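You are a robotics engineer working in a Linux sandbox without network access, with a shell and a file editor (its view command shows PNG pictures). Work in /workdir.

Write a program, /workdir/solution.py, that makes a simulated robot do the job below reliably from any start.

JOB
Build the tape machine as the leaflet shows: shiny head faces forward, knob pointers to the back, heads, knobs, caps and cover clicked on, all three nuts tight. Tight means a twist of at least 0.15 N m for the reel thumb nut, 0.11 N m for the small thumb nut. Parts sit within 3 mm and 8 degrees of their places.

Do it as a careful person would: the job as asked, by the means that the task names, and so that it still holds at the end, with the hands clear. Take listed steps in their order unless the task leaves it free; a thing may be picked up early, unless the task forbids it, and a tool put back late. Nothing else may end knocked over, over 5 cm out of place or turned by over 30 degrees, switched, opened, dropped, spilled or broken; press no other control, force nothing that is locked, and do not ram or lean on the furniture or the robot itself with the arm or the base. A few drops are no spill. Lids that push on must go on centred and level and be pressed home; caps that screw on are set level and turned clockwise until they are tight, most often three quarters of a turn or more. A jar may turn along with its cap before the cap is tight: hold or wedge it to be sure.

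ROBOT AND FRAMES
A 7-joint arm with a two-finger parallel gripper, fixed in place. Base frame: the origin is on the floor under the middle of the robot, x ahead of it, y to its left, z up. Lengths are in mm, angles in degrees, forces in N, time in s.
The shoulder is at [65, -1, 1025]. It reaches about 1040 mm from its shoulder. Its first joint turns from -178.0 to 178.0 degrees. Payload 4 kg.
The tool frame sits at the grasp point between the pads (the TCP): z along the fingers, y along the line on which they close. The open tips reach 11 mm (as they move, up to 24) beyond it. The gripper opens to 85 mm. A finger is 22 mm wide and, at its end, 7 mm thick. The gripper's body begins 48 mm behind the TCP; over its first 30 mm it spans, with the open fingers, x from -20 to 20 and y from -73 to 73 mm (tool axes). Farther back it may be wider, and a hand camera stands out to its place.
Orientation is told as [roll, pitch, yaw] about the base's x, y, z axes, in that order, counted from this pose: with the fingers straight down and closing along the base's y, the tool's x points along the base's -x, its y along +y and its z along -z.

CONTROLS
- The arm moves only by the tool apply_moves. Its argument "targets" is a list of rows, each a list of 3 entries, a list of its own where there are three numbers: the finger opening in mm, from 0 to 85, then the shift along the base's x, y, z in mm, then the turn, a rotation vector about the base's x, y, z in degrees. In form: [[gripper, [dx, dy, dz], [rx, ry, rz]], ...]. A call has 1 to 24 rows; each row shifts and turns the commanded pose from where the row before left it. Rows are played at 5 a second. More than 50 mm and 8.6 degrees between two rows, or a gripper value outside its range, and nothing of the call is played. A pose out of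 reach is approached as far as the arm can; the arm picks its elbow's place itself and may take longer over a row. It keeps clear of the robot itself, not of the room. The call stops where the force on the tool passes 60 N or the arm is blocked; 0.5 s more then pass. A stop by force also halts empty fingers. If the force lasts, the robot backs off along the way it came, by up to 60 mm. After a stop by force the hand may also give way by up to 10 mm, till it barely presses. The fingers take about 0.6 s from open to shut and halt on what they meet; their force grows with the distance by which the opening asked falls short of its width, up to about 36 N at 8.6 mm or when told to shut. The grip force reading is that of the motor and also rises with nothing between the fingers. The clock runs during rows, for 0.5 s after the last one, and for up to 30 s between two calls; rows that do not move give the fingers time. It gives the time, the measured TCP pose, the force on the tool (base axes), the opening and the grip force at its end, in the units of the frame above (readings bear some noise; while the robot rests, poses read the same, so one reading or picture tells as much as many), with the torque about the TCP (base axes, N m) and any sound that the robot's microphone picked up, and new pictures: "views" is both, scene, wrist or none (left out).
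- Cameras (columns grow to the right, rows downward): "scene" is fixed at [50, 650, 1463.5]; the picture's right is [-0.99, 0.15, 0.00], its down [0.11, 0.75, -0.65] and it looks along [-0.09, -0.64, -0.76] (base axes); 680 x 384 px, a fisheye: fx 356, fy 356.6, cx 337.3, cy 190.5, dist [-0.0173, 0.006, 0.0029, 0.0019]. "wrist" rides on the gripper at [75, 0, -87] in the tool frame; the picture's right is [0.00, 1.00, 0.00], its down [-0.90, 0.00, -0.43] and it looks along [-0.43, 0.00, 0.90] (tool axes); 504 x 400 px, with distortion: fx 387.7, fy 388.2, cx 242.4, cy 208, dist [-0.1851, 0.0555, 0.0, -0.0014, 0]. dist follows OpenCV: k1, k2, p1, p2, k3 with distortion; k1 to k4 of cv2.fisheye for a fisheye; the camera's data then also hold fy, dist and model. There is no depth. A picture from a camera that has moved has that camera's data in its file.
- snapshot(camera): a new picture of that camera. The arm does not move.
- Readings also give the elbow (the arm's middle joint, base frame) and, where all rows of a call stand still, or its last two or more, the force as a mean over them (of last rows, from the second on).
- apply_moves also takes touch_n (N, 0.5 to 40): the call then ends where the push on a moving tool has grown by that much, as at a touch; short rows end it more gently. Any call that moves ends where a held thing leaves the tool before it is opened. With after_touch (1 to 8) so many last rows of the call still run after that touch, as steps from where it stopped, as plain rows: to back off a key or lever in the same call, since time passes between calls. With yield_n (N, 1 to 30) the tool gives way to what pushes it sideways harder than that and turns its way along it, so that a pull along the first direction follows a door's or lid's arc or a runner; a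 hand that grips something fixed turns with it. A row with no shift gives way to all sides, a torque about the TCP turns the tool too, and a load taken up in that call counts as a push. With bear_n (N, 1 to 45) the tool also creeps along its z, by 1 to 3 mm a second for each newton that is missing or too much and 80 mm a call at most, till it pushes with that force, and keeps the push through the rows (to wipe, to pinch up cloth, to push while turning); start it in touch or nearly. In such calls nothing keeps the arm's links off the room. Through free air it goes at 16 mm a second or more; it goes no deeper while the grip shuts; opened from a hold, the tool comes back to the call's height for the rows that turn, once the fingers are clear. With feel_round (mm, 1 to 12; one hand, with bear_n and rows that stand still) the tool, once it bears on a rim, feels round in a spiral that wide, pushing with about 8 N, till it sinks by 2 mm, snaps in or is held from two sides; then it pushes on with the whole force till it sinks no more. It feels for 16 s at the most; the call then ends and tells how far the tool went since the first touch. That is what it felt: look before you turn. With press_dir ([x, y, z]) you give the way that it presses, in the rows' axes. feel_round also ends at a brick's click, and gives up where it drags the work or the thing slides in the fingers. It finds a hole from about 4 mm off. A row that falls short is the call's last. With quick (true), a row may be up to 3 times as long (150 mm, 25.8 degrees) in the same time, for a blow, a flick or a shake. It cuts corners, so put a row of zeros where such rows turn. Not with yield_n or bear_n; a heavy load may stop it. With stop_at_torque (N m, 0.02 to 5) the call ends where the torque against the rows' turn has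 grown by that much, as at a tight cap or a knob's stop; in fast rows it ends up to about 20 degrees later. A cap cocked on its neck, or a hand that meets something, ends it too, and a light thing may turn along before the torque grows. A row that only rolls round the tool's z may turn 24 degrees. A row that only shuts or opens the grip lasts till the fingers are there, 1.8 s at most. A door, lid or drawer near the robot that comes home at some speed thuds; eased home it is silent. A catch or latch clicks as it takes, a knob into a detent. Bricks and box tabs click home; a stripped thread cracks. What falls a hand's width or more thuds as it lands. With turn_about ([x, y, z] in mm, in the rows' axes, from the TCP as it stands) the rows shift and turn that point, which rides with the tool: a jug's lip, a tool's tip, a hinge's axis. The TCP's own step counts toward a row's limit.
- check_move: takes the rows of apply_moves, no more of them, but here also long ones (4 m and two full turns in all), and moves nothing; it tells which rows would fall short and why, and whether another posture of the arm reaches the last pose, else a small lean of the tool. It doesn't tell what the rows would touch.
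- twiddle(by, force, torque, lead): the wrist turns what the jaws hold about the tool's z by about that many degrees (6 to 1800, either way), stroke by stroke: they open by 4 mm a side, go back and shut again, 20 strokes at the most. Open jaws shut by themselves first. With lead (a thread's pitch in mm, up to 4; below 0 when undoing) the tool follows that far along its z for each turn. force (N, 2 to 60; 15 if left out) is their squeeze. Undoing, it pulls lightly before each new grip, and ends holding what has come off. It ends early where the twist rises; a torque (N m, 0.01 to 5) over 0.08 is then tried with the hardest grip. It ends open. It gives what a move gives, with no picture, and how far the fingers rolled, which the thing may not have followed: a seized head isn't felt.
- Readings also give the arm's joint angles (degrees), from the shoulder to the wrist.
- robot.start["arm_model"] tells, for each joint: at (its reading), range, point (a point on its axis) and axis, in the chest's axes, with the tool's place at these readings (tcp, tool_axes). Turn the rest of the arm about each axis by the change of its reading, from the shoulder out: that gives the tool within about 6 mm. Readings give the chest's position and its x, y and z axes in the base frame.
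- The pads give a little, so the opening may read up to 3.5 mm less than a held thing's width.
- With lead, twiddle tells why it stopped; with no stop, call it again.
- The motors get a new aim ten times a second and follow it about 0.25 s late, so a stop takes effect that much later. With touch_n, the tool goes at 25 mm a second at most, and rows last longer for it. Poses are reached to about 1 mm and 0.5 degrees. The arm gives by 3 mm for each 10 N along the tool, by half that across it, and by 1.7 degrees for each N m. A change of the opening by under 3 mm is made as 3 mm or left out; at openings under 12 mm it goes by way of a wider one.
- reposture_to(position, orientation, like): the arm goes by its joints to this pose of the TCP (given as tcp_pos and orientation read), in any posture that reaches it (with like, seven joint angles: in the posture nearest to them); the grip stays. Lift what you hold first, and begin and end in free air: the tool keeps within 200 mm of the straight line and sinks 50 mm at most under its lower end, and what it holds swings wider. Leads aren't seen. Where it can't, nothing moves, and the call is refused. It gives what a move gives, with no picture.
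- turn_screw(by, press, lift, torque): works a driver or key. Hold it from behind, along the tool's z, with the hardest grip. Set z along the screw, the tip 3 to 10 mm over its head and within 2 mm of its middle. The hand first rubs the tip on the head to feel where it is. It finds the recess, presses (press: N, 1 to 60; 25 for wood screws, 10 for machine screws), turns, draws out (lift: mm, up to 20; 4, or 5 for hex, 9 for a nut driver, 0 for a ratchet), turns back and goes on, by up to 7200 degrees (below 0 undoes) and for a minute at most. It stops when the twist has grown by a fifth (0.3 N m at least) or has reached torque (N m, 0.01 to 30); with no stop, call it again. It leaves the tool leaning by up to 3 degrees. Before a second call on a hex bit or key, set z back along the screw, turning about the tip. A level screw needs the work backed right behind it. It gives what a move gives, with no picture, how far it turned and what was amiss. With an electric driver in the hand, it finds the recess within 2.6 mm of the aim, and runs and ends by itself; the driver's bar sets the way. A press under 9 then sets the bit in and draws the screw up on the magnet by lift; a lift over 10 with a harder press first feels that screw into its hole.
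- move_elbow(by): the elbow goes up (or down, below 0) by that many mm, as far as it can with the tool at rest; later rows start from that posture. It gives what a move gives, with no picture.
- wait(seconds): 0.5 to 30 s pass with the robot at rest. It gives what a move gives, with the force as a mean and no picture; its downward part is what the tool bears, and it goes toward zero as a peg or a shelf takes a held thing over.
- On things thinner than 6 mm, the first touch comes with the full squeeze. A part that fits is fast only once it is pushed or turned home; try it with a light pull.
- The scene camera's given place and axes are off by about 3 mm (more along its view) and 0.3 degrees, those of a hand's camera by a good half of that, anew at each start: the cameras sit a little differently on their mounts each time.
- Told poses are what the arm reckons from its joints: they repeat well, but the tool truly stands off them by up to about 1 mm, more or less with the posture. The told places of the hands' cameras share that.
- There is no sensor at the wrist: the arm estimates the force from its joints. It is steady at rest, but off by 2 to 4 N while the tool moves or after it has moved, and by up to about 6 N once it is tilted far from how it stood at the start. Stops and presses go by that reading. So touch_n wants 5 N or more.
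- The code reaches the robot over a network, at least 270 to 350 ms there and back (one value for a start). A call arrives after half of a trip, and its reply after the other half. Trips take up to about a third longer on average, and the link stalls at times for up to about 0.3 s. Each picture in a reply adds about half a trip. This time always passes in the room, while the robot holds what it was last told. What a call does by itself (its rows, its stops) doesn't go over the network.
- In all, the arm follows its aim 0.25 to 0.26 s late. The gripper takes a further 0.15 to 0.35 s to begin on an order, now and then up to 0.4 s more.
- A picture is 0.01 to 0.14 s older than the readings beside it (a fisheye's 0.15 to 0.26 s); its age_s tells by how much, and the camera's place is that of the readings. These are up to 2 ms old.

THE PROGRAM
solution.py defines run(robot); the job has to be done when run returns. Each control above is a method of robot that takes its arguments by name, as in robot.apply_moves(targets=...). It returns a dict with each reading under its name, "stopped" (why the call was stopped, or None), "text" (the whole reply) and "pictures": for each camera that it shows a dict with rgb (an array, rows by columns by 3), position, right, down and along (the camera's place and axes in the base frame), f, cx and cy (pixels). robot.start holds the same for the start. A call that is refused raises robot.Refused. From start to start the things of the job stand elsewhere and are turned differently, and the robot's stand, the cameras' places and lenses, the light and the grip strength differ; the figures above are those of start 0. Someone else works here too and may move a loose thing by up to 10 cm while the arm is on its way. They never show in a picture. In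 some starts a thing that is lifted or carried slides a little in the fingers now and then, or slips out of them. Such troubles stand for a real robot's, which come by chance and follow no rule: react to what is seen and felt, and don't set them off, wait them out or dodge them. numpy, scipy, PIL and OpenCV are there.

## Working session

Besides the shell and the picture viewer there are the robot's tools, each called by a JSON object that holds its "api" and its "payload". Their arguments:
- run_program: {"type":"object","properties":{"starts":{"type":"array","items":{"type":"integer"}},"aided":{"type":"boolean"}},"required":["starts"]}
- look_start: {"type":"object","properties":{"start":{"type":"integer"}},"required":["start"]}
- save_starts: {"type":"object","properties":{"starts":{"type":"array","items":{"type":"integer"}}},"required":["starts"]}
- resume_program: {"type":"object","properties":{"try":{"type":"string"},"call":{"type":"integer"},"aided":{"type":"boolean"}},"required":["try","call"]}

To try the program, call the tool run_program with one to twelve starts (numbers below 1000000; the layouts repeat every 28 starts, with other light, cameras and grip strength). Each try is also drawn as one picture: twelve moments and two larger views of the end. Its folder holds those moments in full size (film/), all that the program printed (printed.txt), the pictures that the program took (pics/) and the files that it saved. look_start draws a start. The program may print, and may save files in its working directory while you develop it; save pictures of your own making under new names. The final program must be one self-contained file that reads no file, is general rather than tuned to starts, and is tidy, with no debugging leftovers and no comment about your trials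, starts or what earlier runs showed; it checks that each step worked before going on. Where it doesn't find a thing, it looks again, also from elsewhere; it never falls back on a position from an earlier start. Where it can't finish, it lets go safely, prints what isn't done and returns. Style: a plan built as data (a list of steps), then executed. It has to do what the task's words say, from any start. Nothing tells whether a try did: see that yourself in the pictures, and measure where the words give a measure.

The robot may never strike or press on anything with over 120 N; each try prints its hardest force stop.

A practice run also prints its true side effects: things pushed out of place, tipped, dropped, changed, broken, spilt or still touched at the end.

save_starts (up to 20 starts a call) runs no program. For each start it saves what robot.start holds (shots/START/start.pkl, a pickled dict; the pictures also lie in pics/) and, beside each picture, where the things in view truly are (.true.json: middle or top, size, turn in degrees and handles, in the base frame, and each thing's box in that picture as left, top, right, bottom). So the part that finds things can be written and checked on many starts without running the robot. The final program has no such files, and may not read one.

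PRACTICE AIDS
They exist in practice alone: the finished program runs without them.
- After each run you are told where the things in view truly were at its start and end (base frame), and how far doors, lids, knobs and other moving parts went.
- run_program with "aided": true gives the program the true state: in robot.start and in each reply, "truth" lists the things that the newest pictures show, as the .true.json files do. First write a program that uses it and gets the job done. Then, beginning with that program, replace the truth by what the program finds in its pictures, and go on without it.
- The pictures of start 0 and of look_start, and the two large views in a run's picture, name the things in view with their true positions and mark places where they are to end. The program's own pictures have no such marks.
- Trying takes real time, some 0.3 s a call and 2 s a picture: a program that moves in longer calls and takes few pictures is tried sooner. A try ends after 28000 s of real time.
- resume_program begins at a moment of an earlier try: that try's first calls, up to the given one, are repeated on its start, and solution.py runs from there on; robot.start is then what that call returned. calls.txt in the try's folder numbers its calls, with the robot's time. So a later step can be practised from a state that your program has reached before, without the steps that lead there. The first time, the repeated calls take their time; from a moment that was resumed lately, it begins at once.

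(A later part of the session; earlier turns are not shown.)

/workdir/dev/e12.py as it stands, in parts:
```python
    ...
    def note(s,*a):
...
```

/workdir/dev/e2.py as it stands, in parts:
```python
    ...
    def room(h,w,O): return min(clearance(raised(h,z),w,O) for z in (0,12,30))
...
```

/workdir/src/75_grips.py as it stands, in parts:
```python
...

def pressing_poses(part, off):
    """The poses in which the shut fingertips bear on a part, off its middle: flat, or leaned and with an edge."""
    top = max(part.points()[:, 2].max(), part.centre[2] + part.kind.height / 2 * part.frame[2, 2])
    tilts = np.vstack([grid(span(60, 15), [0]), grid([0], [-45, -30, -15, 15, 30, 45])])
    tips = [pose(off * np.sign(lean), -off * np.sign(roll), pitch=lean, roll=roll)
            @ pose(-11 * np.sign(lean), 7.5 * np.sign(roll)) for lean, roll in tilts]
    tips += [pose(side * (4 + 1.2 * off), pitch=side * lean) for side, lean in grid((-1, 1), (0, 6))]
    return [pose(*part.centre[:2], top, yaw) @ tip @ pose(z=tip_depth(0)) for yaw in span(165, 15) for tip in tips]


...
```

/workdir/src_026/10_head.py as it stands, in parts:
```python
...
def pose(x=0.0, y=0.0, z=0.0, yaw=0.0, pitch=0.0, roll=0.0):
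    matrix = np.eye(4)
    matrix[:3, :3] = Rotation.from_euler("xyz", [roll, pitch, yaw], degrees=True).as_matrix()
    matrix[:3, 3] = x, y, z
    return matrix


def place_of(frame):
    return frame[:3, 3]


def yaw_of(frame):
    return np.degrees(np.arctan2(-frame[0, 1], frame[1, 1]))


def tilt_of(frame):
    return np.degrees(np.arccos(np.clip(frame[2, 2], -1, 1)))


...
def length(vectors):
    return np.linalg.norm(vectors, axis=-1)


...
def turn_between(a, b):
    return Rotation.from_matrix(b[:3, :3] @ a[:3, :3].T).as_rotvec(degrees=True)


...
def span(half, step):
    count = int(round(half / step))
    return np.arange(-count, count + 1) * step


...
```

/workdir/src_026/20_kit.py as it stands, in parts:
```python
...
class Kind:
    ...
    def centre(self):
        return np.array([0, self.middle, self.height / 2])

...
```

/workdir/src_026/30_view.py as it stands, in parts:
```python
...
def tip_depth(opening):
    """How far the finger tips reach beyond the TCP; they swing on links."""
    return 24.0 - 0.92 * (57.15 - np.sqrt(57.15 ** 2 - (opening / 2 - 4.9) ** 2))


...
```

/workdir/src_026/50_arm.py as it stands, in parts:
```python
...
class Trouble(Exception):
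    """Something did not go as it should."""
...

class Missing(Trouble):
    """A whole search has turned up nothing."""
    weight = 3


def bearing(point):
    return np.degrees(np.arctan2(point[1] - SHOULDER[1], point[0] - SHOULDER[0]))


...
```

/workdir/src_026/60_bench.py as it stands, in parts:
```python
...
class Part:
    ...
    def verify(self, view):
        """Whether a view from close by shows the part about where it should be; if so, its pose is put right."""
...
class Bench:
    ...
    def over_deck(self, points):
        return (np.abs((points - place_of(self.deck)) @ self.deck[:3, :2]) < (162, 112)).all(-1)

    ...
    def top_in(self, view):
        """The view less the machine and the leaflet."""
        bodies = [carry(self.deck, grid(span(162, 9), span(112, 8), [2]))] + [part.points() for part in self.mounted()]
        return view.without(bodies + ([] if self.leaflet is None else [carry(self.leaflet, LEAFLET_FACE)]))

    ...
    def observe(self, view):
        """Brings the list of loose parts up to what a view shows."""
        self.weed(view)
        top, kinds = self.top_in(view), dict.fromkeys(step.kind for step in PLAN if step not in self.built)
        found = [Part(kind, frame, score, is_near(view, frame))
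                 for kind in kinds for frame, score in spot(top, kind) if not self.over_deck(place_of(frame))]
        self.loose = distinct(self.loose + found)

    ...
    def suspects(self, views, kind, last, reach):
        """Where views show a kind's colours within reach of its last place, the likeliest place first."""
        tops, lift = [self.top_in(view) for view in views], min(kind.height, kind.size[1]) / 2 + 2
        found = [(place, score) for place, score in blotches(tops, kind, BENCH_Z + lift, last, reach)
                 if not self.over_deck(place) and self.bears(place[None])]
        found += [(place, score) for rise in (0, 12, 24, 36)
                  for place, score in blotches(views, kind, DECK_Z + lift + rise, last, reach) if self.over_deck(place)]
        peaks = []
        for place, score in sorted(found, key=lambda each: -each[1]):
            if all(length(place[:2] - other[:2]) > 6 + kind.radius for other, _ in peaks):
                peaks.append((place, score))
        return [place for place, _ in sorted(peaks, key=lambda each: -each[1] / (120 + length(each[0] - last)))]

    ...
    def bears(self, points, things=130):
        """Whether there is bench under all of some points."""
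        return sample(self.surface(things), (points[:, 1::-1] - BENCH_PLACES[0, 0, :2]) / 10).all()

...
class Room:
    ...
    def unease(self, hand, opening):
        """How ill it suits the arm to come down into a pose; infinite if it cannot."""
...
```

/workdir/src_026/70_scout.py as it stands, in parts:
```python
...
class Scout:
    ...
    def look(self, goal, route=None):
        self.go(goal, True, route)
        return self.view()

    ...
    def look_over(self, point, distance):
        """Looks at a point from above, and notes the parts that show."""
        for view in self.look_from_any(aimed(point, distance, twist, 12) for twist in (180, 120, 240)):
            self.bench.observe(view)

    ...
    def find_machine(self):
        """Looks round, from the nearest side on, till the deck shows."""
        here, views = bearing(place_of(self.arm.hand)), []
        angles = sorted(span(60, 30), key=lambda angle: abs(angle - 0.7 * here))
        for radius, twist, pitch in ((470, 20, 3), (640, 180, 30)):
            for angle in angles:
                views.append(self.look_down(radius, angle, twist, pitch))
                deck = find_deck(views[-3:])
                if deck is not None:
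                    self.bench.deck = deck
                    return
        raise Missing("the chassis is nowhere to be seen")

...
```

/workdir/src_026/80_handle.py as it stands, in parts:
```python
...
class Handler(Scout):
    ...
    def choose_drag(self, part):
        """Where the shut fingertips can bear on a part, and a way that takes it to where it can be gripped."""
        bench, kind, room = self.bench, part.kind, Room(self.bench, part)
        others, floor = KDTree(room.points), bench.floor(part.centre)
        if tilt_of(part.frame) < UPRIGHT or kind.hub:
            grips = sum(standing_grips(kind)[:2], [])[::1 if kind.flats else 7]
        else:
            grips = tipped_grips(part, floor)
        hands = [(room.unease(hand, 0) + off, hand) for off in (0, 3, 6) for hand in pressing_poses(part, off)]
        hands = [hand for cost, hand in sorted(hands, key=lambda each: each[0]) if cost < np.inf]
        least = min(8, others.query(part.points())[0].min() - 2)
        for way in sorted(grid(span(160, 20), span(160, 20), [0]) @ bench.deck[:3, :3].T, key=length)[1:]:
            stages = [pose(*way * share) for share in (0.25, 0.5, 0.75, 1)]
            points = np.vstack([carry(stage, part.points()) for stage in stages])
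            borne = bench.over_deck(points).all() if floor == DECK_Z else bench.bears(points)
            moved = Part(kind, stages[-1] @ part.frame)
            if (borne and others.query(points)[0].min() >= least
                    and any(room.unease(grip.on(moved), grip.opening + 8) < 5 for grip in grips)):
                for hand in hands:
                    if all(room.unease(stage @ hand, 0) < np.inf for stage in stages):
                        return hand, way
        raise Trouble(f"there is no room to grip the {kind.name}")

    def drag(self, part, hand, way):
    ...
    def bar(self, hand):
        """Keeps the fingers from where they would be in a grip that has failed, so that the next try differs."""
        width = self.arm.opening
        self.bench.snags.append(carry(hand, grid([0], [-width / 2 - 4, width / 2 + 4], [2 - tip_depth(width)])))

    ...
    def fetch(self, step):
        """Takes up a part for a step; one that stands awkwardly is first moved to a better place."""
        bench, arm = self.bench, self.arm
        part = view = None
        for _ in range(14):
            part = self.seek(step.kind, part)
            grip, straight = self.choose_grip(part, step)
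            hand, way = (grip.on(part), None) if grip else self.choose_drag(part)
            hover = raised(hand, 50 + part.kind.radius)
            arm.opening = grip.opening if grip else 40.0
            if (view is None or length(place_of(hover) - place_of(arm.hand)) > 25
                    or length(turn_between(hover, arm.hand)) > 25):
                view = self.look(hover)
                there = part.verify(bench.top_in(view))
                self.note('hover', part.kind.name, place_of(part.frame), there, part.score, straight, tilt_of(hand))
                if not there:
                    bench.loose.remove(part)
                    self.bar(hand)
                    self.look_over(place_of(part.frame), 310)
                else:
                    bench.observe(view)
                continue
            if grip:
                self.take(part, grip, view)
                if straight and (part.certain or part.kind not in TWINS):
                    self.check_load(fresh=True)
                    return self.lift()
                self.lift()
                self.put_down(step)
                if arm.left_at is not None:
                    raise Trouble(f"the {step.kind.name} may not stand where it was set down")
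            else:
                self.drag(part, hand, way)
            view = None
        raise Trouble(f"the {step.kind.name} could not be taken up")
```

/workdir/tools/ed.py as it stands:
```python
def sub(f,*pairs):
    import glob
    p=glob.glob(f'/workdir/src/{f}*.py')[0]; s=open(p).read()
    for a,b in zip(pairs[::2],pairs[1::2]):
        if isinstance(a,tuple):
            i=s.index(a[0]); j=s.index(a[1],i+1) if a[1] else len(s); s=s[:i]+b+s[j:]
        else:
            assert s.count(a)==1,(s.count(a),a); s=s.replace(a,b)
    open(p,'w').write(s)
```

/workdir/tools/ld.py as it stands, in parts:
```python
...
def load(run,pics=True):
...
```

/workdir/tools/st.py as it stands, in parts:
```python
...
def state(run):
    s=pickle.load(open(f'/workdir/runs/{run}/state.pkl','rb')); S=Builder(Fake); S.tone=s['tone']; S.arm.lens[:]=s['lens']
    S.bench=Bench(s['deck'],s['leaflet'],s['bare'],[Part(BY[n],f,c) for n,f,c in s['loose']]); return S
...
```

```bash
cd /workdir && python3 - <<'E'
exec(open('/workdir/tools/ed.py').read())
sub('75','def pressing_poses(part, off):','def pressing_poses(part, off, deck):',
'''    return [pose(*part.centre[:2], top, yaw) @ tip @ pose(z=tip_depth(0)) for yaw in span(165, 15) for tip in tips]
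''','''    return [pose(*part.centre[:2], top, yaw_of(deck) + turn) @ tip @ pose(z=tip_depth(0))
            for turn in range(0, 360, 15) for tip in tips]
''')
sub('80','''        hands = [(room.unease(hand, 0) + off, hand) for off in (0, 3, 6) for hand in pressing_poses(part, off)]
''','''        hands = [(room.unease(hand, 0) + off, hand)
                 for off in (0, 3, 6) for hand in pressing_poses(part, off, bench.deck)]
''')
E
(timeout 560 python3 tools/mc.py 1 260 > /tmp/mc1.txt 2>&1 &) ; timeout 560 python3 tools/mc.py 2 260 > /tmp/mc2.txt 2>&1; sleep 5; cat /tmp/mc1.txt /tmp/mc2.txt
```

```text
none guide roller wall 90 [ 133. -129.  -47.] 744
none record head wall 0 [-159. -125.  -48.] 707
none guide roller wall 0 [-137.  127.  -49.] 702
[((np.str_('deck'), 'drag'), 12), ((np.str_('deck'), 'grip'), 68), ((np.str_('part'), 'drag'), 13), ((np.str_('part'), 'grip'), 59), ((np.str_('wall'), 'drag'), 49), ((np.str_('wall'), 'grip'), 49), ((np.str_('wall'), 'none'), 3)]
{'grip': (np.float64(0.4), 3.8), 'drag': (np.float64(2.1), 9.2), 'none': (np.float64(1.1), 1.4)}
```

```bash
cd /workdir && cat /tmp/mc1.txt; python3 - <<'E'
exec(open('/workdir/tools/ld.py').read())
B=[]
for f in sorted(glob.glob('/workdir/runs/0*/state.pkl')):
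    S=pickle.load(open(f,'rb'))
    b=[bearing(place_of(fr)) for n,fr,s in S['loose']]
    if b: B.append((round(min(b)),round(max(b)),round(bearing(place_of(S['deck'])))))
print(len(B),min(b[0] for b in B),max(b[1] for b in B)); print(sorted(set(B))[:8], sorted(set(B),key=lambda b:-b[1])[:8])
E
```

```text
75 -101 105
[(-101, 1, -48), (-99, -5, -53), (-99, -5, -52), (-61, 50, -8), (-60, 52, -4), (-58, 46, 0), (-56, 52, -3), (-55, 52, -3)] [(14, 105, 63), (14, 105, 62), (-21, 103, 53), (5, 103, 53), (5, 102, 53), (5, 100, 61), (17, 99, 58), (6, 99, 54)]
```

```bash
cd /workdir && python3 - <<'E'
exec(open('/workdir/tools/ed.py').read())
sub('50','class Missing(Trouble):','class DeadEnd(Trouble):')
import re
p='/workdir/src/70_scout.py'; s=open(p).read().replace('raise Missing(','raise DeadEnd('); open(p,'w').write(s)
sub('80','raise Trouble(f"there is no room to grip','raise DeadEnd(f"there is no room to grip',
'        part = view = None\n','        part, looks = None, 0\n',
('            if (view is None or length(place_of(hover)','            if grip:\n                self.take'),
'''            if (not looks or length(place_of(hover) - place_of(arm.hand)) > 25
                    or length(turn_between(hover, arm.hand)) > 25):
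                view, looks = self.look(hover), looks + 1
                there = part.verify(bench.top_in(view))
                self.note('hover', part.kind.name, place_of(part.frame), there, part.score, straight, tilt_of(hand))
                if not there:
                    bench.loose.remove(part)
                    self.bar(hand)
                    self.look_over(place_of(part.frame), 310)
                    looks = 0
                    continue
                if looks < 4:     # after that, the choice only wavers between grips that are as good as each other
                    bench.observe(view)
                    continue
''',
'''                self.drag(part, hand, way)
            view = None
''','''                self.drag(part, hand, way)
            looks = 0
''')
sub('60','''                 if not self.over_deck(place) and self.bears(place[None])]''','''                 if not self.over_deck(place) and self.bears(place[None]) and abs(bearing(place)) < 120]''')
E
grep -n "Missing\|DeadEnd" src/*.py; ./mk.sh dev/rec.py dev/e12.py; cat /tmp/mc1.txt; pgrep -f mc.py
```

```text
src/50_arm.py:21:class DeadEnd(Trouble):
src/70_scout.py:120:        raise DeadEnd("the chassis is nowhere to be seen")
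src/70_scout.py:178:        raise DeadEnd(f"no {kind.name} is to be seen standing on the bench")
src/70_scout.py:221:            raise DeadEnd(f"the {kind.name} is nowhere to be seen")
src/80_handle.py:70:        raise DeadEnd(f"there is no room to grip the {kind.name}")
NO ATTR A __dict__ 2096
[((np.str_('deck'), 'drag'), 19), ((np.str_('deck'), 'grip'), 54), ((np.str_('part'), 'drag'), 13), ((np.str_('part'), 'grip'), 62), ((np.str_('wall'), 'drag'), 44), ((np.str_('wall'), 'grip'), 61)]
{'grip': (np.float64(0.3), 2.6), 'drag': (np.float64(2.8), 15.3)}
```

{"api": "run_program", "payload": {"starts": [504048,616004,616001,616032,616060,616033,616035,616038,616041,616044], "aided": true}}

```text
start 504048: the program ran to its end; ended at 3500 s after 883 calls; force stops 0; side effects: none; picture: runs/027_start504048/film.png
truly, at the start (base frame, mm): tape machine chassis middle [521.0, -27.0, 792.0], turned 167.0 degrees; reel platter middle [580.0, 245.0, 745.0], turned -175.0 degrees; full reel middle [530.0, 394.0, 752.0], turned -135.0 degrees; guide roller middle [305.0, 88.0, 749.0], turned 11.0 degrees; reel platter middle [726.0, -270.0, 745.0], turned 111.0 degrees; empty reel middle [513.0, -439.0, 752.0], turned 11.0 degrees; guide roller middle [323.0, -315.0, 749.0], turned -121.0 degrees; rubber pinch roller middle [500.0, -316.0, 749.0], turned 24.0 degrees; reel thumb nut middle [403.0, 207.0, 747.0], turned 1.0 degrees; roller cap middle [511.0, 208.0, 746.0], turned -76.0 degrees; speed knob middle [682.0, 309.0, 749.0], turned 165.0 degrees; reel thumb nut middle [416.0, -472.0, 747.0], turned 110.0 degrees; level knob middle [317.0, -217.0, 749.0], turned 21.0 degrees; erase head middle [450.0, 208.0, 750.0], turned 134.0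 degrees; record head middle [328.0, -389.0, 750.0], turned -144.0 degrees; playback head middle [353.0, 219.0, 750.0], turned -144.0 degrees
truly, at the end (base frame, mm): tape machine chassis middle [521.0, -27.0, 792.0], turned 167.0 degrees; reel platter middle [437.0, -53.0, 805.0], turned -159.0 degrees; full reel middle [583.0, -88.0, 822.0], turned -121.0 degrees; guide roller middle [644.0, -19.0, 809.0], turned -31.0 degrees; empty reel middle [437.0, -54.0, 822.0], turned 154.0 degrees; guide roller middle [413.0, 34.0, 809.0], turned -123.0 degrees; rubber pinch roller middle [448.0, 73.0, 809.0], turned 111.0 degrees; reel thumb nut middle [583.0, -88.0, 841.0], turned -132.0 degrees; roller cap middle [414.0, 34.0, 825.0], turned -178.0 degrees; speed knob middle [656.0, 32.0, 809.0], turned 167.0 degrees; reel thumb nut middle [437.0, -54.0, 841.0], turned 111.0 degrees; roller cap middle [644.0, -20.0, 825.0], turned -74.0 degrees; level knob middle [609.0, 43.0, 809.0], turned 166.0 degrees; erase head middle [566.0, 17.0, 808.0], turned 167.0 degrees; record head middle [533.0, 25.0, 808.0], turned 166.0 degrees; playback head middle [500.0, 33.0, 808.0], turned 167.0 degrees
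0 27 fingers did not close on the erase head; 6 260 s not the guide roller; The tape machine is built.
cpu 647 calls 883

start 616004: the program ran to its end; ended at 1953 s after 568 calls; force stops 0; side effects: none; picture: runs/027_start616004/film.png
truly, at the start (base frame, mm): tape machine chassis middle [466.0, 366.0, 792.0], turned 140.0 degrees; reel platter middle [457.0, 617.0, 745.0], turned 40.0 degrees; full reel middle [199.0, 640.0, 752.0], turned -89.0 degrees; guide roller middle [269.0, 488.0, 749.0], turned -78.0 degrees; reel platter middle [594.0, 106.0, 745.0], turned 123.0 degrees; empty reel middle [851.0, 148.0, 752.0], turned 36.0 degrees; guide roller middle [518.0, 17.0, 749.0], turned -124.0 degrees; rubber pinch roller middle [674.0, 200.0, 749.0], turned -40.0 degrees; reel thumb nut middle [193.0, 343.0, 747.0], turned 148.0 degrees; roller cap middle [413.0, 202.0, 746.0], turned -76.0 degrees; speed knob middle [192.0, 472.0, 749.0], turned 44.0 degrees; reel thumb nut middle [332.0, 196.0, 747.0], turned -77.0 degrees; roller cap middle [698.0, 61.0, 746.0], turned -180.0 degrees; level knob middle [733.0, 15.0, 749.0], turned 37.0 degrees; erase head middle [221.0, 406.0, 750.0], turned 162.0 degrees; record head middle [569.0, 168.0, 750.0], turned -100.0 degrees
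truly, at the end (base frame, mm): tape machine chassis middle [466.0, 366.0, 792.0], turned 140.0 degrees; reel platter middle [380.0, 380.0, 805.0], turned -1.0 degrees; full reel middle [495.0, 283.0, 822.0], turned -98.0 degrees; guide roller middle [399.0, 469.0, 809.0], turned -158.0 degrees; empty reel middle [380.0, 379.0, 822.0], turned -147.0 degrees; guide roller middle [580.0, 317.0, 809.0], turned -154.0 degrees; rubber pinch roller middle [447.0, 489.0, 809.0], turned -10.0 degrees; reel thumb nut middle [495.0, 283.0, 841.0], turned 131.0 degrees; roller cap middle [579.0, 317.0, 825.0], turned -170.0 degrees; speed knob middle [613.0, 358.0, 809.0], turned 139.0 degrees; reel thumb nut middle [380.0, 380.0, 841.0], turned -100.0 degrees; roller cap middle [399.0, 469.0, 825.0], turned 17.0 degrees; level knob middle [577.0, 388.0, 809.0], turned 140.0 degrees; small thumb nut middle [447.0, 489.0, 825.0], turned -163.0 degrees; head cover middle [500.0, 406.0, 828.0], turned 140.0 degrees; tape machine leaflet middle [765.0, 508.0, 873.0], turned -49.0 degrees
The tape machine is built.
cpu 165 calls 568

start 616001: the program ran to its end; ended at 2041 s after 578 calls; force stops 0; side effects: td guide cap1 on the floor; picture: runs/027_start616001/film.png
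truly, at the start (base frame, mm): tape machine chassis middle [461.0, 440.0, 792.0], turned 134.0 degrees; full reel middle [297.0, 625.0, 752.0], turned -49.0 degrees; guide roller middle [236.0, 533.0, 749.0], turned -90.0 degrees; reel platter middle [586.0, 114.0, 745.0], turned -69.0 degrees; empty reel middle [779.0, 150.0, 752.0], turned -60.0 degrees; guide roller middle [800.0, 267.0, 749.0], turned 175.0 degrees; rubber pinch roller middle [655.0, 305.0, 749.0], turned -170.0 degrees; reel thumb nut middle [156.0, 491.0, 747.0], turned 156.0 degrees; speed knob middle [451.0, 227.0, 749.0], turned -33.0 degrees; reel thumb nut middle [515.0, 154.0, 747.0], turned 147.0 degrees; roller cap middle [391.0, 298.0, 746.0], turned 157.0 degrees; level knob middle [681.0, 359.0, 749.0], turned -51.0 degrees; erase head middle [107.0, 589.0, 750.0], turned -165.0 degrees; record head middle [667.0, 33.0, 750.0], turned -35.0 degrees; playback head middle [183.0, 605.0, 750.0], turned 156.0 degrees; small thumb nut middle [635.0, -17.0, 746.0], turned -40.0 degrees
truly, at the end (base frame, mm): tape machine chassis middle [461.0, 440.0, 792.0], turned 134.0 degrees; reel platter middle [466.0, 669.0, 745.0], turned -129.0 degrees; full reel middle [295.0, 626.0, 752.0], turned -47.0 degrees; guide roller middle [568.0, 379.0, 809.0], turned -146.0 degrees; reel platter middle [586.0, 114.0, 745.0], turned -69.0 degrees; empty reel middle [779.0, 150.0, 752.0], turned -60.0 degrees; guide roller middle [404.0, 549.0, 809.0], turned 149.0 degrees; rubber pinch roller middle [454.0, 563.0, 809.0], turned -107.0 degrees; reel thumb nut middle [156.0, 491.0, 747.0], turned 156.0 degrees; speed knob middle [606.0, 416.0, 809.0], turned 133.0 degrees; reel thumb nut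 middle [515.0, 154.0, 747.0], turned 147.0 degrees; roller cap middle [568.0, 379.0, 825.0], turned 141.0 degrees; level knob middle [573.0, 450.0, 809.0], turned 133.0 degrees; erase head middle [523.0, 452.0, 809.0], turned 134.0 degrees; record head middle [500.0, 477.0, 808.0], turned 134.0 degrees; playback head middle [476.0, 501.0, 808.0], turned 133.0 degrees
10 472 roller cap is nowhere to be seen; 10 493 oller cap is to be seen standing on the ; 10 524 roller cap is nowhere to be seen; 10 545 oller cap is to be seen standing on the ; 10 574 roller cap is nowhere to be seen; Stopped: the roller cap is nowhere to be seen.
Not done: step 5, right roller cap; step 6, head cover; step 7, left reel platter; step 7, right reel platter; step 8, full reel; step 8, empty reel; step 9, left reel thumb nut; step 9, right reel thumb nut
cpu 372 calls 578

start 616032: the program ran to its end; ended at 3620 s after 1008 calls; force stops 0; side effects: none; picture: runs/027_start616032/film.png
truly, at the start (base frame, mm): tape machine chassis middle [467.0, 366.0, 792.0], turned 140.0 degrees; reel platter middle [458.0, 617.0, 745.0], turned 40.0 degrees; full reel middle [199.0, 640.0, 752.0], turned -89.0 degrees; guide roller middle [269.0, 488.0, 749.0], turned -78.0 degrees; reel platter middle [594.0, 106.0, 745.0], turned 123.0 degrees; empty reel middle [851.0, 148.0, 752.0], turned 36.0 degrees; guide roller middle [518.0, 17.0, 749.0], turned -124.0 degrees; rubber pinch roller middle [675.0, 200.0, 749.0], turned -40.0 degrees; reel thumb nut middle [193.0, 343.0, 747.0], turned 148.0 degrees; roller cap middle [413.0, 202.0, 746.0], turned -76.0 degrees; speed knob middle [192.0, 472.0, 749.0], turned 44.0 degrees; reel thumb nut middle [332.0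, 196.0, 747.0], turned -77.0 degrees; roller cap middle [698.0, 61.0, 746.0], turned -180.0 degrees; level knob middle [733.0, 14.0, 749.0], turned 37.0 degrees; erase head middle [221.0, 406.0, 750.0], turned 162.0 degrees; record head middle [569.0, 168.0, 750.0], turned -100.0 degrees
truly, at the end (base frame, mm): tape machine chassis middle [467.0, 366.0, 792.0], turned 140.0 degrees; reel platter middle [381.0, 380.0, 805.0], turned -46.0 degrees; full reel middle [495.0, 284.0, 822.0], turned 167.0 degrees; empty reel middle [380.0, 380.0, 822.0], turned 42.0 degrees; guide roller middle [399.0, 469.0, 809.0], turned -160.0 degrees; rubber pinch roller middle [447.0, 488.0, 809.0], turned 10.0 degrees; reel thumb nut middle [495.0, 283.0, 841.0], turned 123.0 degrees; roller cap middle [399.0, 469.0, 825.0], turned -107.0 degrees; reel thumb nut middle [380.0, 380.0, 841.0], turned -97.0 degrees; level knob middle [577.0, 388.0, 809.0], turned 140.0 degrees; small thumb nut middle [447.0, 488.0, 825.0], turned -172.0 degrees; head cover middle [500.0, 406.0, 828.0], turned 140.0 degrees; tape machine leaflet middle [765.0, 508.0, 873.0], turned -49.0 degrees
1 97 part slipped out of the fingers; 1 130 spot is no longer free; 11 550 part slipped out of the fingers; 13 832 part slipped out of the fingers; The tape machine is built.
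cpu 627 calls 1008

start 616060: the program ran to its end; ended at 2323 s after 654 calls; force stops 0; side effects: none; picture: runs/027_start616060/film.png
truly, at the start (base frame, mm): tape machine chassis middle [467.0, 366.0, 792.0], turned 140.0 degrees; reel platter middle [458.0, 617.0, 745.0], turned 40.0 degrees; full reel middle [199.0, 640.0, 752.0], turned -89.0 degrees; guide roller middle [269.0, 488.0, 749.0], turned -78.0 degrees; reel platter middle [594.0, 106.0, 745.0], turned 123.0 degrees; empty reel middle [851.0, 148.0, 752.0], turned 36.0 degrees; guide roller middle [518.0, 17.0, 749.0], turned -124.0 degrees; rubber pinch roller middle [675.0, 200.0, 749.0], turned -40.0 degrees; reel thumb nut middle [193.0, 343.0, 747.0], turned 148.0 degrees; roller cap middle [413.0, 202.0, 746.0], turned -76.0 degrees; speed knob middle [192.0, 472.0, 749.0], turned 44.0 degrees; reel thumb nut middle [332.0, 196.0, 747.0], turned -77.0 degrees; roller cap middle [698.0, 61.0, 746.0], turned -180.0 degrees; level knob middle [733.0, 14.0, 749.0], turned 37.0 degrees; erase head middle [221.0, 406.0, 750.0], turned 162.0 degrees; record head middle [569.0, 168.0, 750.0], turned -100.0 degrees
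truly, at the end (base frame, mm): tape machine chassis middle [467.0, 366.0, 792.0], turned 140.0 degrees; reel platter middle [381.0, 380.0, 805.0], turned 45.0 degrees; full reel middle [495.0, 283.0, 822.0], turned 96.0 degrees; guide roller middle [399.0, 468.0, 809.0], turned -158.0 degrees; empty reel middle [380.0, 380.0, 822.0], turned 20.0 degrees; guide roller middle [579.0, 316.0, 809.0], turned -154.0 degrees; rubber pinch roller middle [447.0, 489.0, 809.0], turned -10.0 degrees; reel thumb nut middle [380.0, 380.0, 841.0], turned 123.0 degrees; roller cap middle [579.0, 317.0, 825.0], turned -87.0 degrees; speed knob middle [614.0, 357.0, 809.0], turned 140.0 degrees; reel thumb nut middle [495.0, 283.0, 841.0], turned -119.0 degrees; roller cap middle [399.0, 469.0, 825.0], turned 163.0 degrees; level knob middle [577.0, 388.0, 809.0], turned 142.0 degrees; small thumb nut middle [447.0, 488.0, 825.0], turned -94.0 degrees; head cover middle [500.0, 406.0, 828.0], turned 140.0 degrees; tape machine leaflet middle [765.0, 508.0, 873.0], turned -49.0 degrees
0 110 part slipped out of the fingers; 17 621 part slipped out of the fingers; The tape machine is built.
cpu 331 calls 654

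start 616033: the program ran to its end; ended at 2674 s after 728 calls; force stops 0; side effects: none; picture: runs/027_start616033/film.png
truly, at the start (base frame, mm): tape machine chassis middle [453.0, -30.0, 792.0], turned -88.0 degrees; reel platter middle [511.0, 209.0, 745.0], turned -179.0 degrees; full reel middle [579.0, 345.0, 752.0], turned -59.0 degrees; guide roller middle [612.0, 171.0, 749.0], turned 19.0 degrees; reel platter middle [382.0, -269.0, 745.0], turned 75.0 degrees; empty reel middle [621.0, -377.0, 752.0], turned 16.0 degrees; guide roller middle [670.0, -57.0, 749.0], turned -148.0 degrees; rubber pinch roller middle [276.0, -20.0, 749.0], turned -136.0 degrees; reel thumb nut middle [433.0, 215.0, 747.0], turned 98.0 degrees; roller cap middle [340.0, 308.0, 746.0], turned 101.0 degrees; speed knob middle [408.0, 285.0, 749.0], turned 178.0 degrees; reel thumb nut middle [409.0, -380.0, 747.0], turned -69.0 degrees; roller cap middle [424.0, -498.0, 746.0], turned -24.0 degrees; level knob middle [688.0, -207.0, 749.0], turned -97.0 degrees; erase head middle [625.0, 90.0, 750.0], turned -90.0 degrees; record head middle [311.0, -246.0, 750.0], turned -71.0 degrees
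truly, at the end (base frame, mm): tape machine chassis middle [453.0, -30.0, 792.0], turned -88.0 degrees; reel platter middle [500.0, -103.0, 805.0], turned 174.0 degrees; full reel middle [496.0, 47.0, 822.0], turned -137.0 degrees; guide roller middle [416.0, 87.0, 809.0], turned -126.0 degrees; empty reel middle [500.0, -103.0, 822.0], turned 19.0 degrees; guide roller middle [421.0, -149.0, 809.0], turned 153.0 degrees; rubber pinch roller middle [375.0, -125.0, 809.0], turned -54.0 degrees; reel thumb nut middle [496.0, 47.0, 841.0], turned 83.0 degrees; roller cap middle [421.0, -148.0, 825.0], turned 11.0 degrees; speed knob middle [362.0, 86.0, 809.0], turned -91.0 degrees; reel thumb nut middle [500.0, -103.0, 841.0], turned -73.0 degrees; roller cap middle [415.0, 87.0, 825.0], turned 97.0 degrees; level knob middle [363.0, 38.0, 809.0], turned -89.0 degrees; record head middle [400.0, -31.0, 808.0], turned -89.0 degrees; playback head middle [401.0, -65.0, 808.0], turned -88.0 degrees; small thumb nut middle [375.0, -126.0, 825.0], turned -26.0 degrees
0 194 erase head is no longer there; The tape machine is built.
cpu 382 calls 728

start 616035: the program ran to its end; ended at 12070 s after 2788 calls; force stops 0; side effects: none; picture: runs/027_start616035/film.png
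truly, at the start (base frame, mm): tape machine chassis middle [327.0, -347.0, 792.0], turned 46.0 degrees; reel platter middle [545.0, -379.0, 745.0], turned -77.0 degrees; full reel middle [745.0, -193.0, 752.0], turned -35.0 degrees; guide roller middle [645.0, -134.0, 749.0], turned 127.0 degrees; reel platter middle [15.0, -487.0, 745.0], turned 138.0 degrees; empty reel middle [324.0, -656.0, 752.0], turned -144.0 degrees; guide roller middle [-32.0, -576.0, 749.0], turned 180.0 degrees; rubber pinch roller middle [234.0, -715.0, 749.0], turned -40.0 degrees; reel thumb nut middle [642.0, -424.0, 747.0], turned -26.0 degrees; speed knob middle [493.0, -485.0, 749.0], turned -127.0 degrees; reel thumb nut middle [133.0, -532.0, 747.0], turned -109.0 degrees; roller cap middle [144.0, -447.0, 746.0], turned -144.0 degrees; level knob middle [117.0, -809.0, 749.0], turned 176.0 degrees; erase head middle [498.0, -168.0, 750.0], turned -162.0 degrees; record head middle [90.0, -606.0, 750.0], turned -134.0 degrees; playback head middle [265.0, -199.0, 750.0], turned 98.0 degrees
truly, at the end (base frame, mm): tape machine chassis middle [327.0, -347.0, 792.0], turned 46.0 degrees; reel platter middle [545.0, -379.0, 745.0], turned -77.0 degrees; full reel middle [745.0, -193.0, 752.0], turned -35.0 degrees; guide roller middle [645.0, -134.0, 749.0], turned 127.0 degrees; reel platter middle [15.0, -487.0, 745.0], turned 138.0 degrees; empty reel middle [324.0, -656.0, 752.0], turned -144.0 degrees; guide roller middle [-32.0, -576.0, 749.0], turned 180.0 degrees; rubber pinch roller middle [234.0, -715.0, 749.0], turned -40.0 degrees; reel thumb nut middle [642.0, -424.0, 747.0], turned -26.0 degrees; roller cap middle [479.0, -224.0, 746.0], turned 69.0 degrees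; speed knob middle [309.0, -493.0, 809.0], turned 44.0 degrees; reel thumb nut middle [133.0, -532.0, 747.0], turned -109.0 degrees; roller cap middle [144.0, -447.0, 746.0], turned -144.0 degrees; level knob middle [221.0, -277.0, 749.0], turned -157.0 degrees; erase head middle [342.0, -408.0, 808.0], turned 47.0 degrees; record head middle [365.0, -384.0, 808.0], turned 46.0 degrees
1 81 part slipped out of the fingers; 4 303 level knob is no longer there; 4 504 level knob could not be taken up; 4 680 level knob could not be taken up; 4 854 level knob could not be taken up; 4 1032 level knob could not be taken up; 4 1208 level knob could not be taken up; 4 1382 level knob could not be taken up; 4 1558 level knob could not be taken up; 4 1734 level knob could not be taken up; 4 1906 level knob could not be taken up; 4 2082 level knob could not be taken up; 4 2258 level knob could not be taken up; 4 2434 level knob could not be taken up; 4 2612 level knob could not be taken up; 4 2786 level knob could not be taken up; Stopped: the level knob could not be taken up.
Not done: step 3, level knob; step 4, left guide roller; step 4, right guide roller; step 4, rubber pinch roller; step 5, small thumb nut; step 5, left roller cap; step 5, right roller cap; step 6, head cover; step 7, left reel platter; step 7, right reel platter; step 8, full reel; step 8, empty reel; step 9, left reel thumb nut; step 9, right reel thumb nut
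cpu 3411 calls 2788

start 616038: the program ran to its end; ended at 3949 s after 1046 calls; force stops 0; side effects: none; picture: runs/027_start616038/film.png
truly, at the start (base frame, mm): tape machine chassis middle [338.0, 378.0, 792.0], turned -45.0 degrees; reel platter middle [329.0, 696.0, 745.0], turned 55.0 degrees; full reel middle [-28.0, 588.0, 752.0], turned 58.0 degrees; guide roller middle [307.0, 622.0, 749.0], turned -121.0 degrees; reel platter middle [478.0, 474.0, 745.0], turned 22.0 degrees; empty reel middle [726.0, 198.0, 752.0], turned 63.0 degrees; guide roller middle [424.0, 97.0, 749.0], turned -10.0 degrees; rubber pinch roller middle [486.0, 131.0, 749.0], turned 128.0 degrees; reel thumb nut middle [247.0, 217.0, 747.0], turned -74.0 degrees; roller cap middle [243.0, 679.0, 746.0], turned -164.0 degrees; speed knob middle [211.0, 289.0, 749.0], turned 162.0 degrees; reel thumb nut middle [300.0, 189.0, 747.0], turned 8.0 degrees; roller cap middle [383.0, 123.0, 746.0], turned 30.0 degrees; level knob middle [581.0, 55.0, 749.0], turned 78.0 degrees; erase head middle [253.0, 730.0, 750.0], turned -121.0 degrees; record head middle [469.0, 74.0, 750.0], turned -133.0 degrees
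truly, at the end (base frame, mm): tape machine chassis middle [338.0, 378.0, 792.0], turned -45.0 degrees; reel platter middle [422.0, 357.0, 805.0], turned 9.0 degrees; full reel middle [316.0, 463.0, 822.0], turned 23.0 degrees; guide roller middle [229.0, 437.0, 809.0], turned -157.0 degrees; empty reel middle [422.0, 358.0, 822.0], turned -152.0 degrees; guide roller middle [397.0, 270.0, 809.0], turned -5.0 degrees; rubber pinch roller middle [347.0, 254.0, 809.0], turned 153.0 degrees; reel thumb nut middle [423.0, 358.0, 841.0], turned 136.0 degrees; roller cap middle [397.0, 271.0, 825.0], turned 33.0 degrees; speed knob middle [192.0, 399.0, 809.0], turned -46.0 degrees; reel thumb nut middle [316.0, 463.0, 841.0], turned -38.0 degrees; roller cap middle [229.0, 437.0, 825.0], turned -165.0 degrees; level knob middle [226.0, 365.0, 809.0], turned -44.0 degrees; erase head middle [276.0, 364.0, 808.0], turned -44.0 degrees; record head middle [300.0, 340.0, 808.0], turned -45.0 degrees; playback head middle [324.0, 317.0, 808.0], turned -45.0 degrees
0 196 thing is in the way of the fingers; The tape machine is built.
cpu 744 calls 1046

start 616041: the program ran to its end; ended at 1727 s after 501 calls; force stops 0; side effects: none; picture: runs/027_start616041/film.png
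truly, at the start (base frame, mm): tape machine chassis middle [533.0, -64.0, 792.0], turned -7.0 degrees; reel platter middle [485.0, 438.0, 745.0], turned -13.0 degrees; full reel middle [622.0, 302.0, 752.0], turned -50.0 degrees; guide roller middle [424.0, 165.0, 749.0], turned -110.0 degrees; reel platter middle [604.0, -269.0, 745.0], turned 25.0 degrees; empty reel middle [412.0, -293.0, 752.0], turned 87.0 degrees; guide roller middle [572.0, -481.0, 749.0], turned -146.0 degrees; rubber pinch roller middle [381.0, -395.0, 749.0], turned -177.0 degrees; reel thumb nut middle [410.0, 416.0, 747.0], turned 162.0 degrees; speed knob middle [340.0, 118.0, 749.0], turned 57.0 degrees; reel thumb nut middle [293.0, -313.0, 747.0], turned 106.0 degrees; roller cap middle [426.0, -381.0, 746.0], turned -6.0 degrees; level knob middle [532.0, -250.0, 749.0], turned 48.0 degrees; erase head middle [492.0, 187.0, 750.0], turned -152.0 degrees; record head middle [424.0, -444.0, 750.0], turned 100.0 degrees; playback head middle [275.0, 84.0, 750.0], turned 163.0 degrees
truly, at the end (base frame, mm): tape machine chassis middle [533.0, -64.0, 792.0], turned -7.0 degrees; full reel middle [463.0, -10.0, 822.0], turned -58.0 degrees; guide roller middle [411.0, -85.0, 809.0], turned -86.0 degrees; reel platter middle [612.0, -29.0, 805.0], turned 20.0 degrees; empty reel middle [613.0, -29.0, 822.0], turned 80.0 degrees; guide roller middle [645.0, -113.0, 809.0], turned -144.0 degrees; rubber pinch roller middle [616.0, -155.0, 809.0], turned 106.0 degrees; reel thumb nut middle [613.0, -28.0, 841.0], turned 97.0 degrees; roller cap middle [412.0, -85.0, 825.0], turned 0.0 degrees; speed knob middle [405.0, -137.0, 809.0], turned -7.0 degrees; reel thumb nut middle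 [464.0, -10.0, 841.0], turned 82.0 degrees; roller cap middle [646.0, -113.0, 825.0], turned -13.0 degrees; level knob middle [453.0, -143.0, 809.0], turned -5.0 degrees; playback head middle [560.0, -121.0, 808.0], turned -7.0 degrees; small thumb nut middle [616.0, -156.0, 825.0], turned 91.0 degrees; head cover middle [527.0, -116.0, 828.0], turned 173.0 degrees
2 84 playback head is no longer there; The tape machine is built.
cpu 101 calls 501

start 616044: the program ran to its end; ended at 3341 s after 915 calls; force stops 0; side effects: none; picture: runs/027_start616044/film.png
truly, at the start (base frame, mm): tape machine chassis middle [352.0, 474.0, 792.0], turned -45.0 degrees; reel platter middle [-41.0, 677.0, 745.0], turned -166.0 degrees; full reel middle [213.0, 829.0, 752.0], turned 127.0 degrees; reel platter middle [492.0, 266.0, 745.0], turned -41.0 degrees; empty reel middle [716.0, 333.0, 752.0], turned -4.0 degrees; guide roller middle [498.0, 343.0, 749.0], turned 35.0 degrees; rubber pinch roller middle [450.0, 200.0, 749.0], turned -69.0 degrees; reel thumb nut middle [124.0, 576.0, 747.0], turned -169.0 degrees; roller cap middle [203.0, 647.0, 746.0], turned 22.0 degrees; speed knob middle [401.0, 727.0, 749.0], turned 38.0 degrees; reel thumb nut middle [579.0, 162.0, 747.0], turned -152.0 degrees; roller cap middle [307.0, 298.0, 746.0], turned 21.0 degrees; level knob middle [586.0, 444.0, 749.0], turned -171.0 degrees; erase head middle [93.0, 665.0, 750.0], turned 126.0 degrees; record head middle [573.0, 393.0, 750.0], turned 88.0 degrees; playback head middle [88.0, 515.0, 750.0], turned -110.0 degrees
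truly, at the end (base frame, mm): tape machine chassis middle [352.0, 474.0, 792.0], turned -45.0 degrees; reel platter middle [437.0, 453.0, 805.0], turned 149.0 degrees; full reel middle [330.0, 559.0, 822.0], turned 86.0 degrees; guide roller middle [411.0, 366.0, 809.0], turned -175.0 degrees; empty reel middle [436.0, 453.0, 822.0], turned -37.0 degrees; guide roller middle [244.0, 533.0, 809.0], turned 98.0 degrees; rubber pinch roller middle [361.0, 350.0, 809.0], turned -21.0 degrees; reel thumb nut middle [331.0, 559.0, 841.0], turned 130.0 degrees; speed knob middle [206.0, 496.0, 809.0], turned -43.0 degrees; reel thumb nut middle [437.0, 453.0, 841.0], turned 143.0 degrees; roller cap middle [410.0, 366.0, 825.0], turned -26.0 degrees; level knob middle [240.0, 462.0, 809.0], turned -45.0 degrees; erase head middle [290.0, 460.0, 808.0], turned -45.0 degrees; record head middle [314.0, 436.0, 808.0], turned -45.0 degrees; playback head middle [338.0, 412.0, 809.0], turned -46.0 degrees; small thumb nut middle [361.0, 350.0, 825.0], turned 116.0 degrees
0 139 erase head has shifted in the fingers; 1 224 part slipped out of the fingers; 1 241 part slipped out of the fingers; 1 330 record head has shifted in the fingers; 2 378 playback head has shifted in the fingers; The tape machine is built.
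cpu 520 calls 915
```

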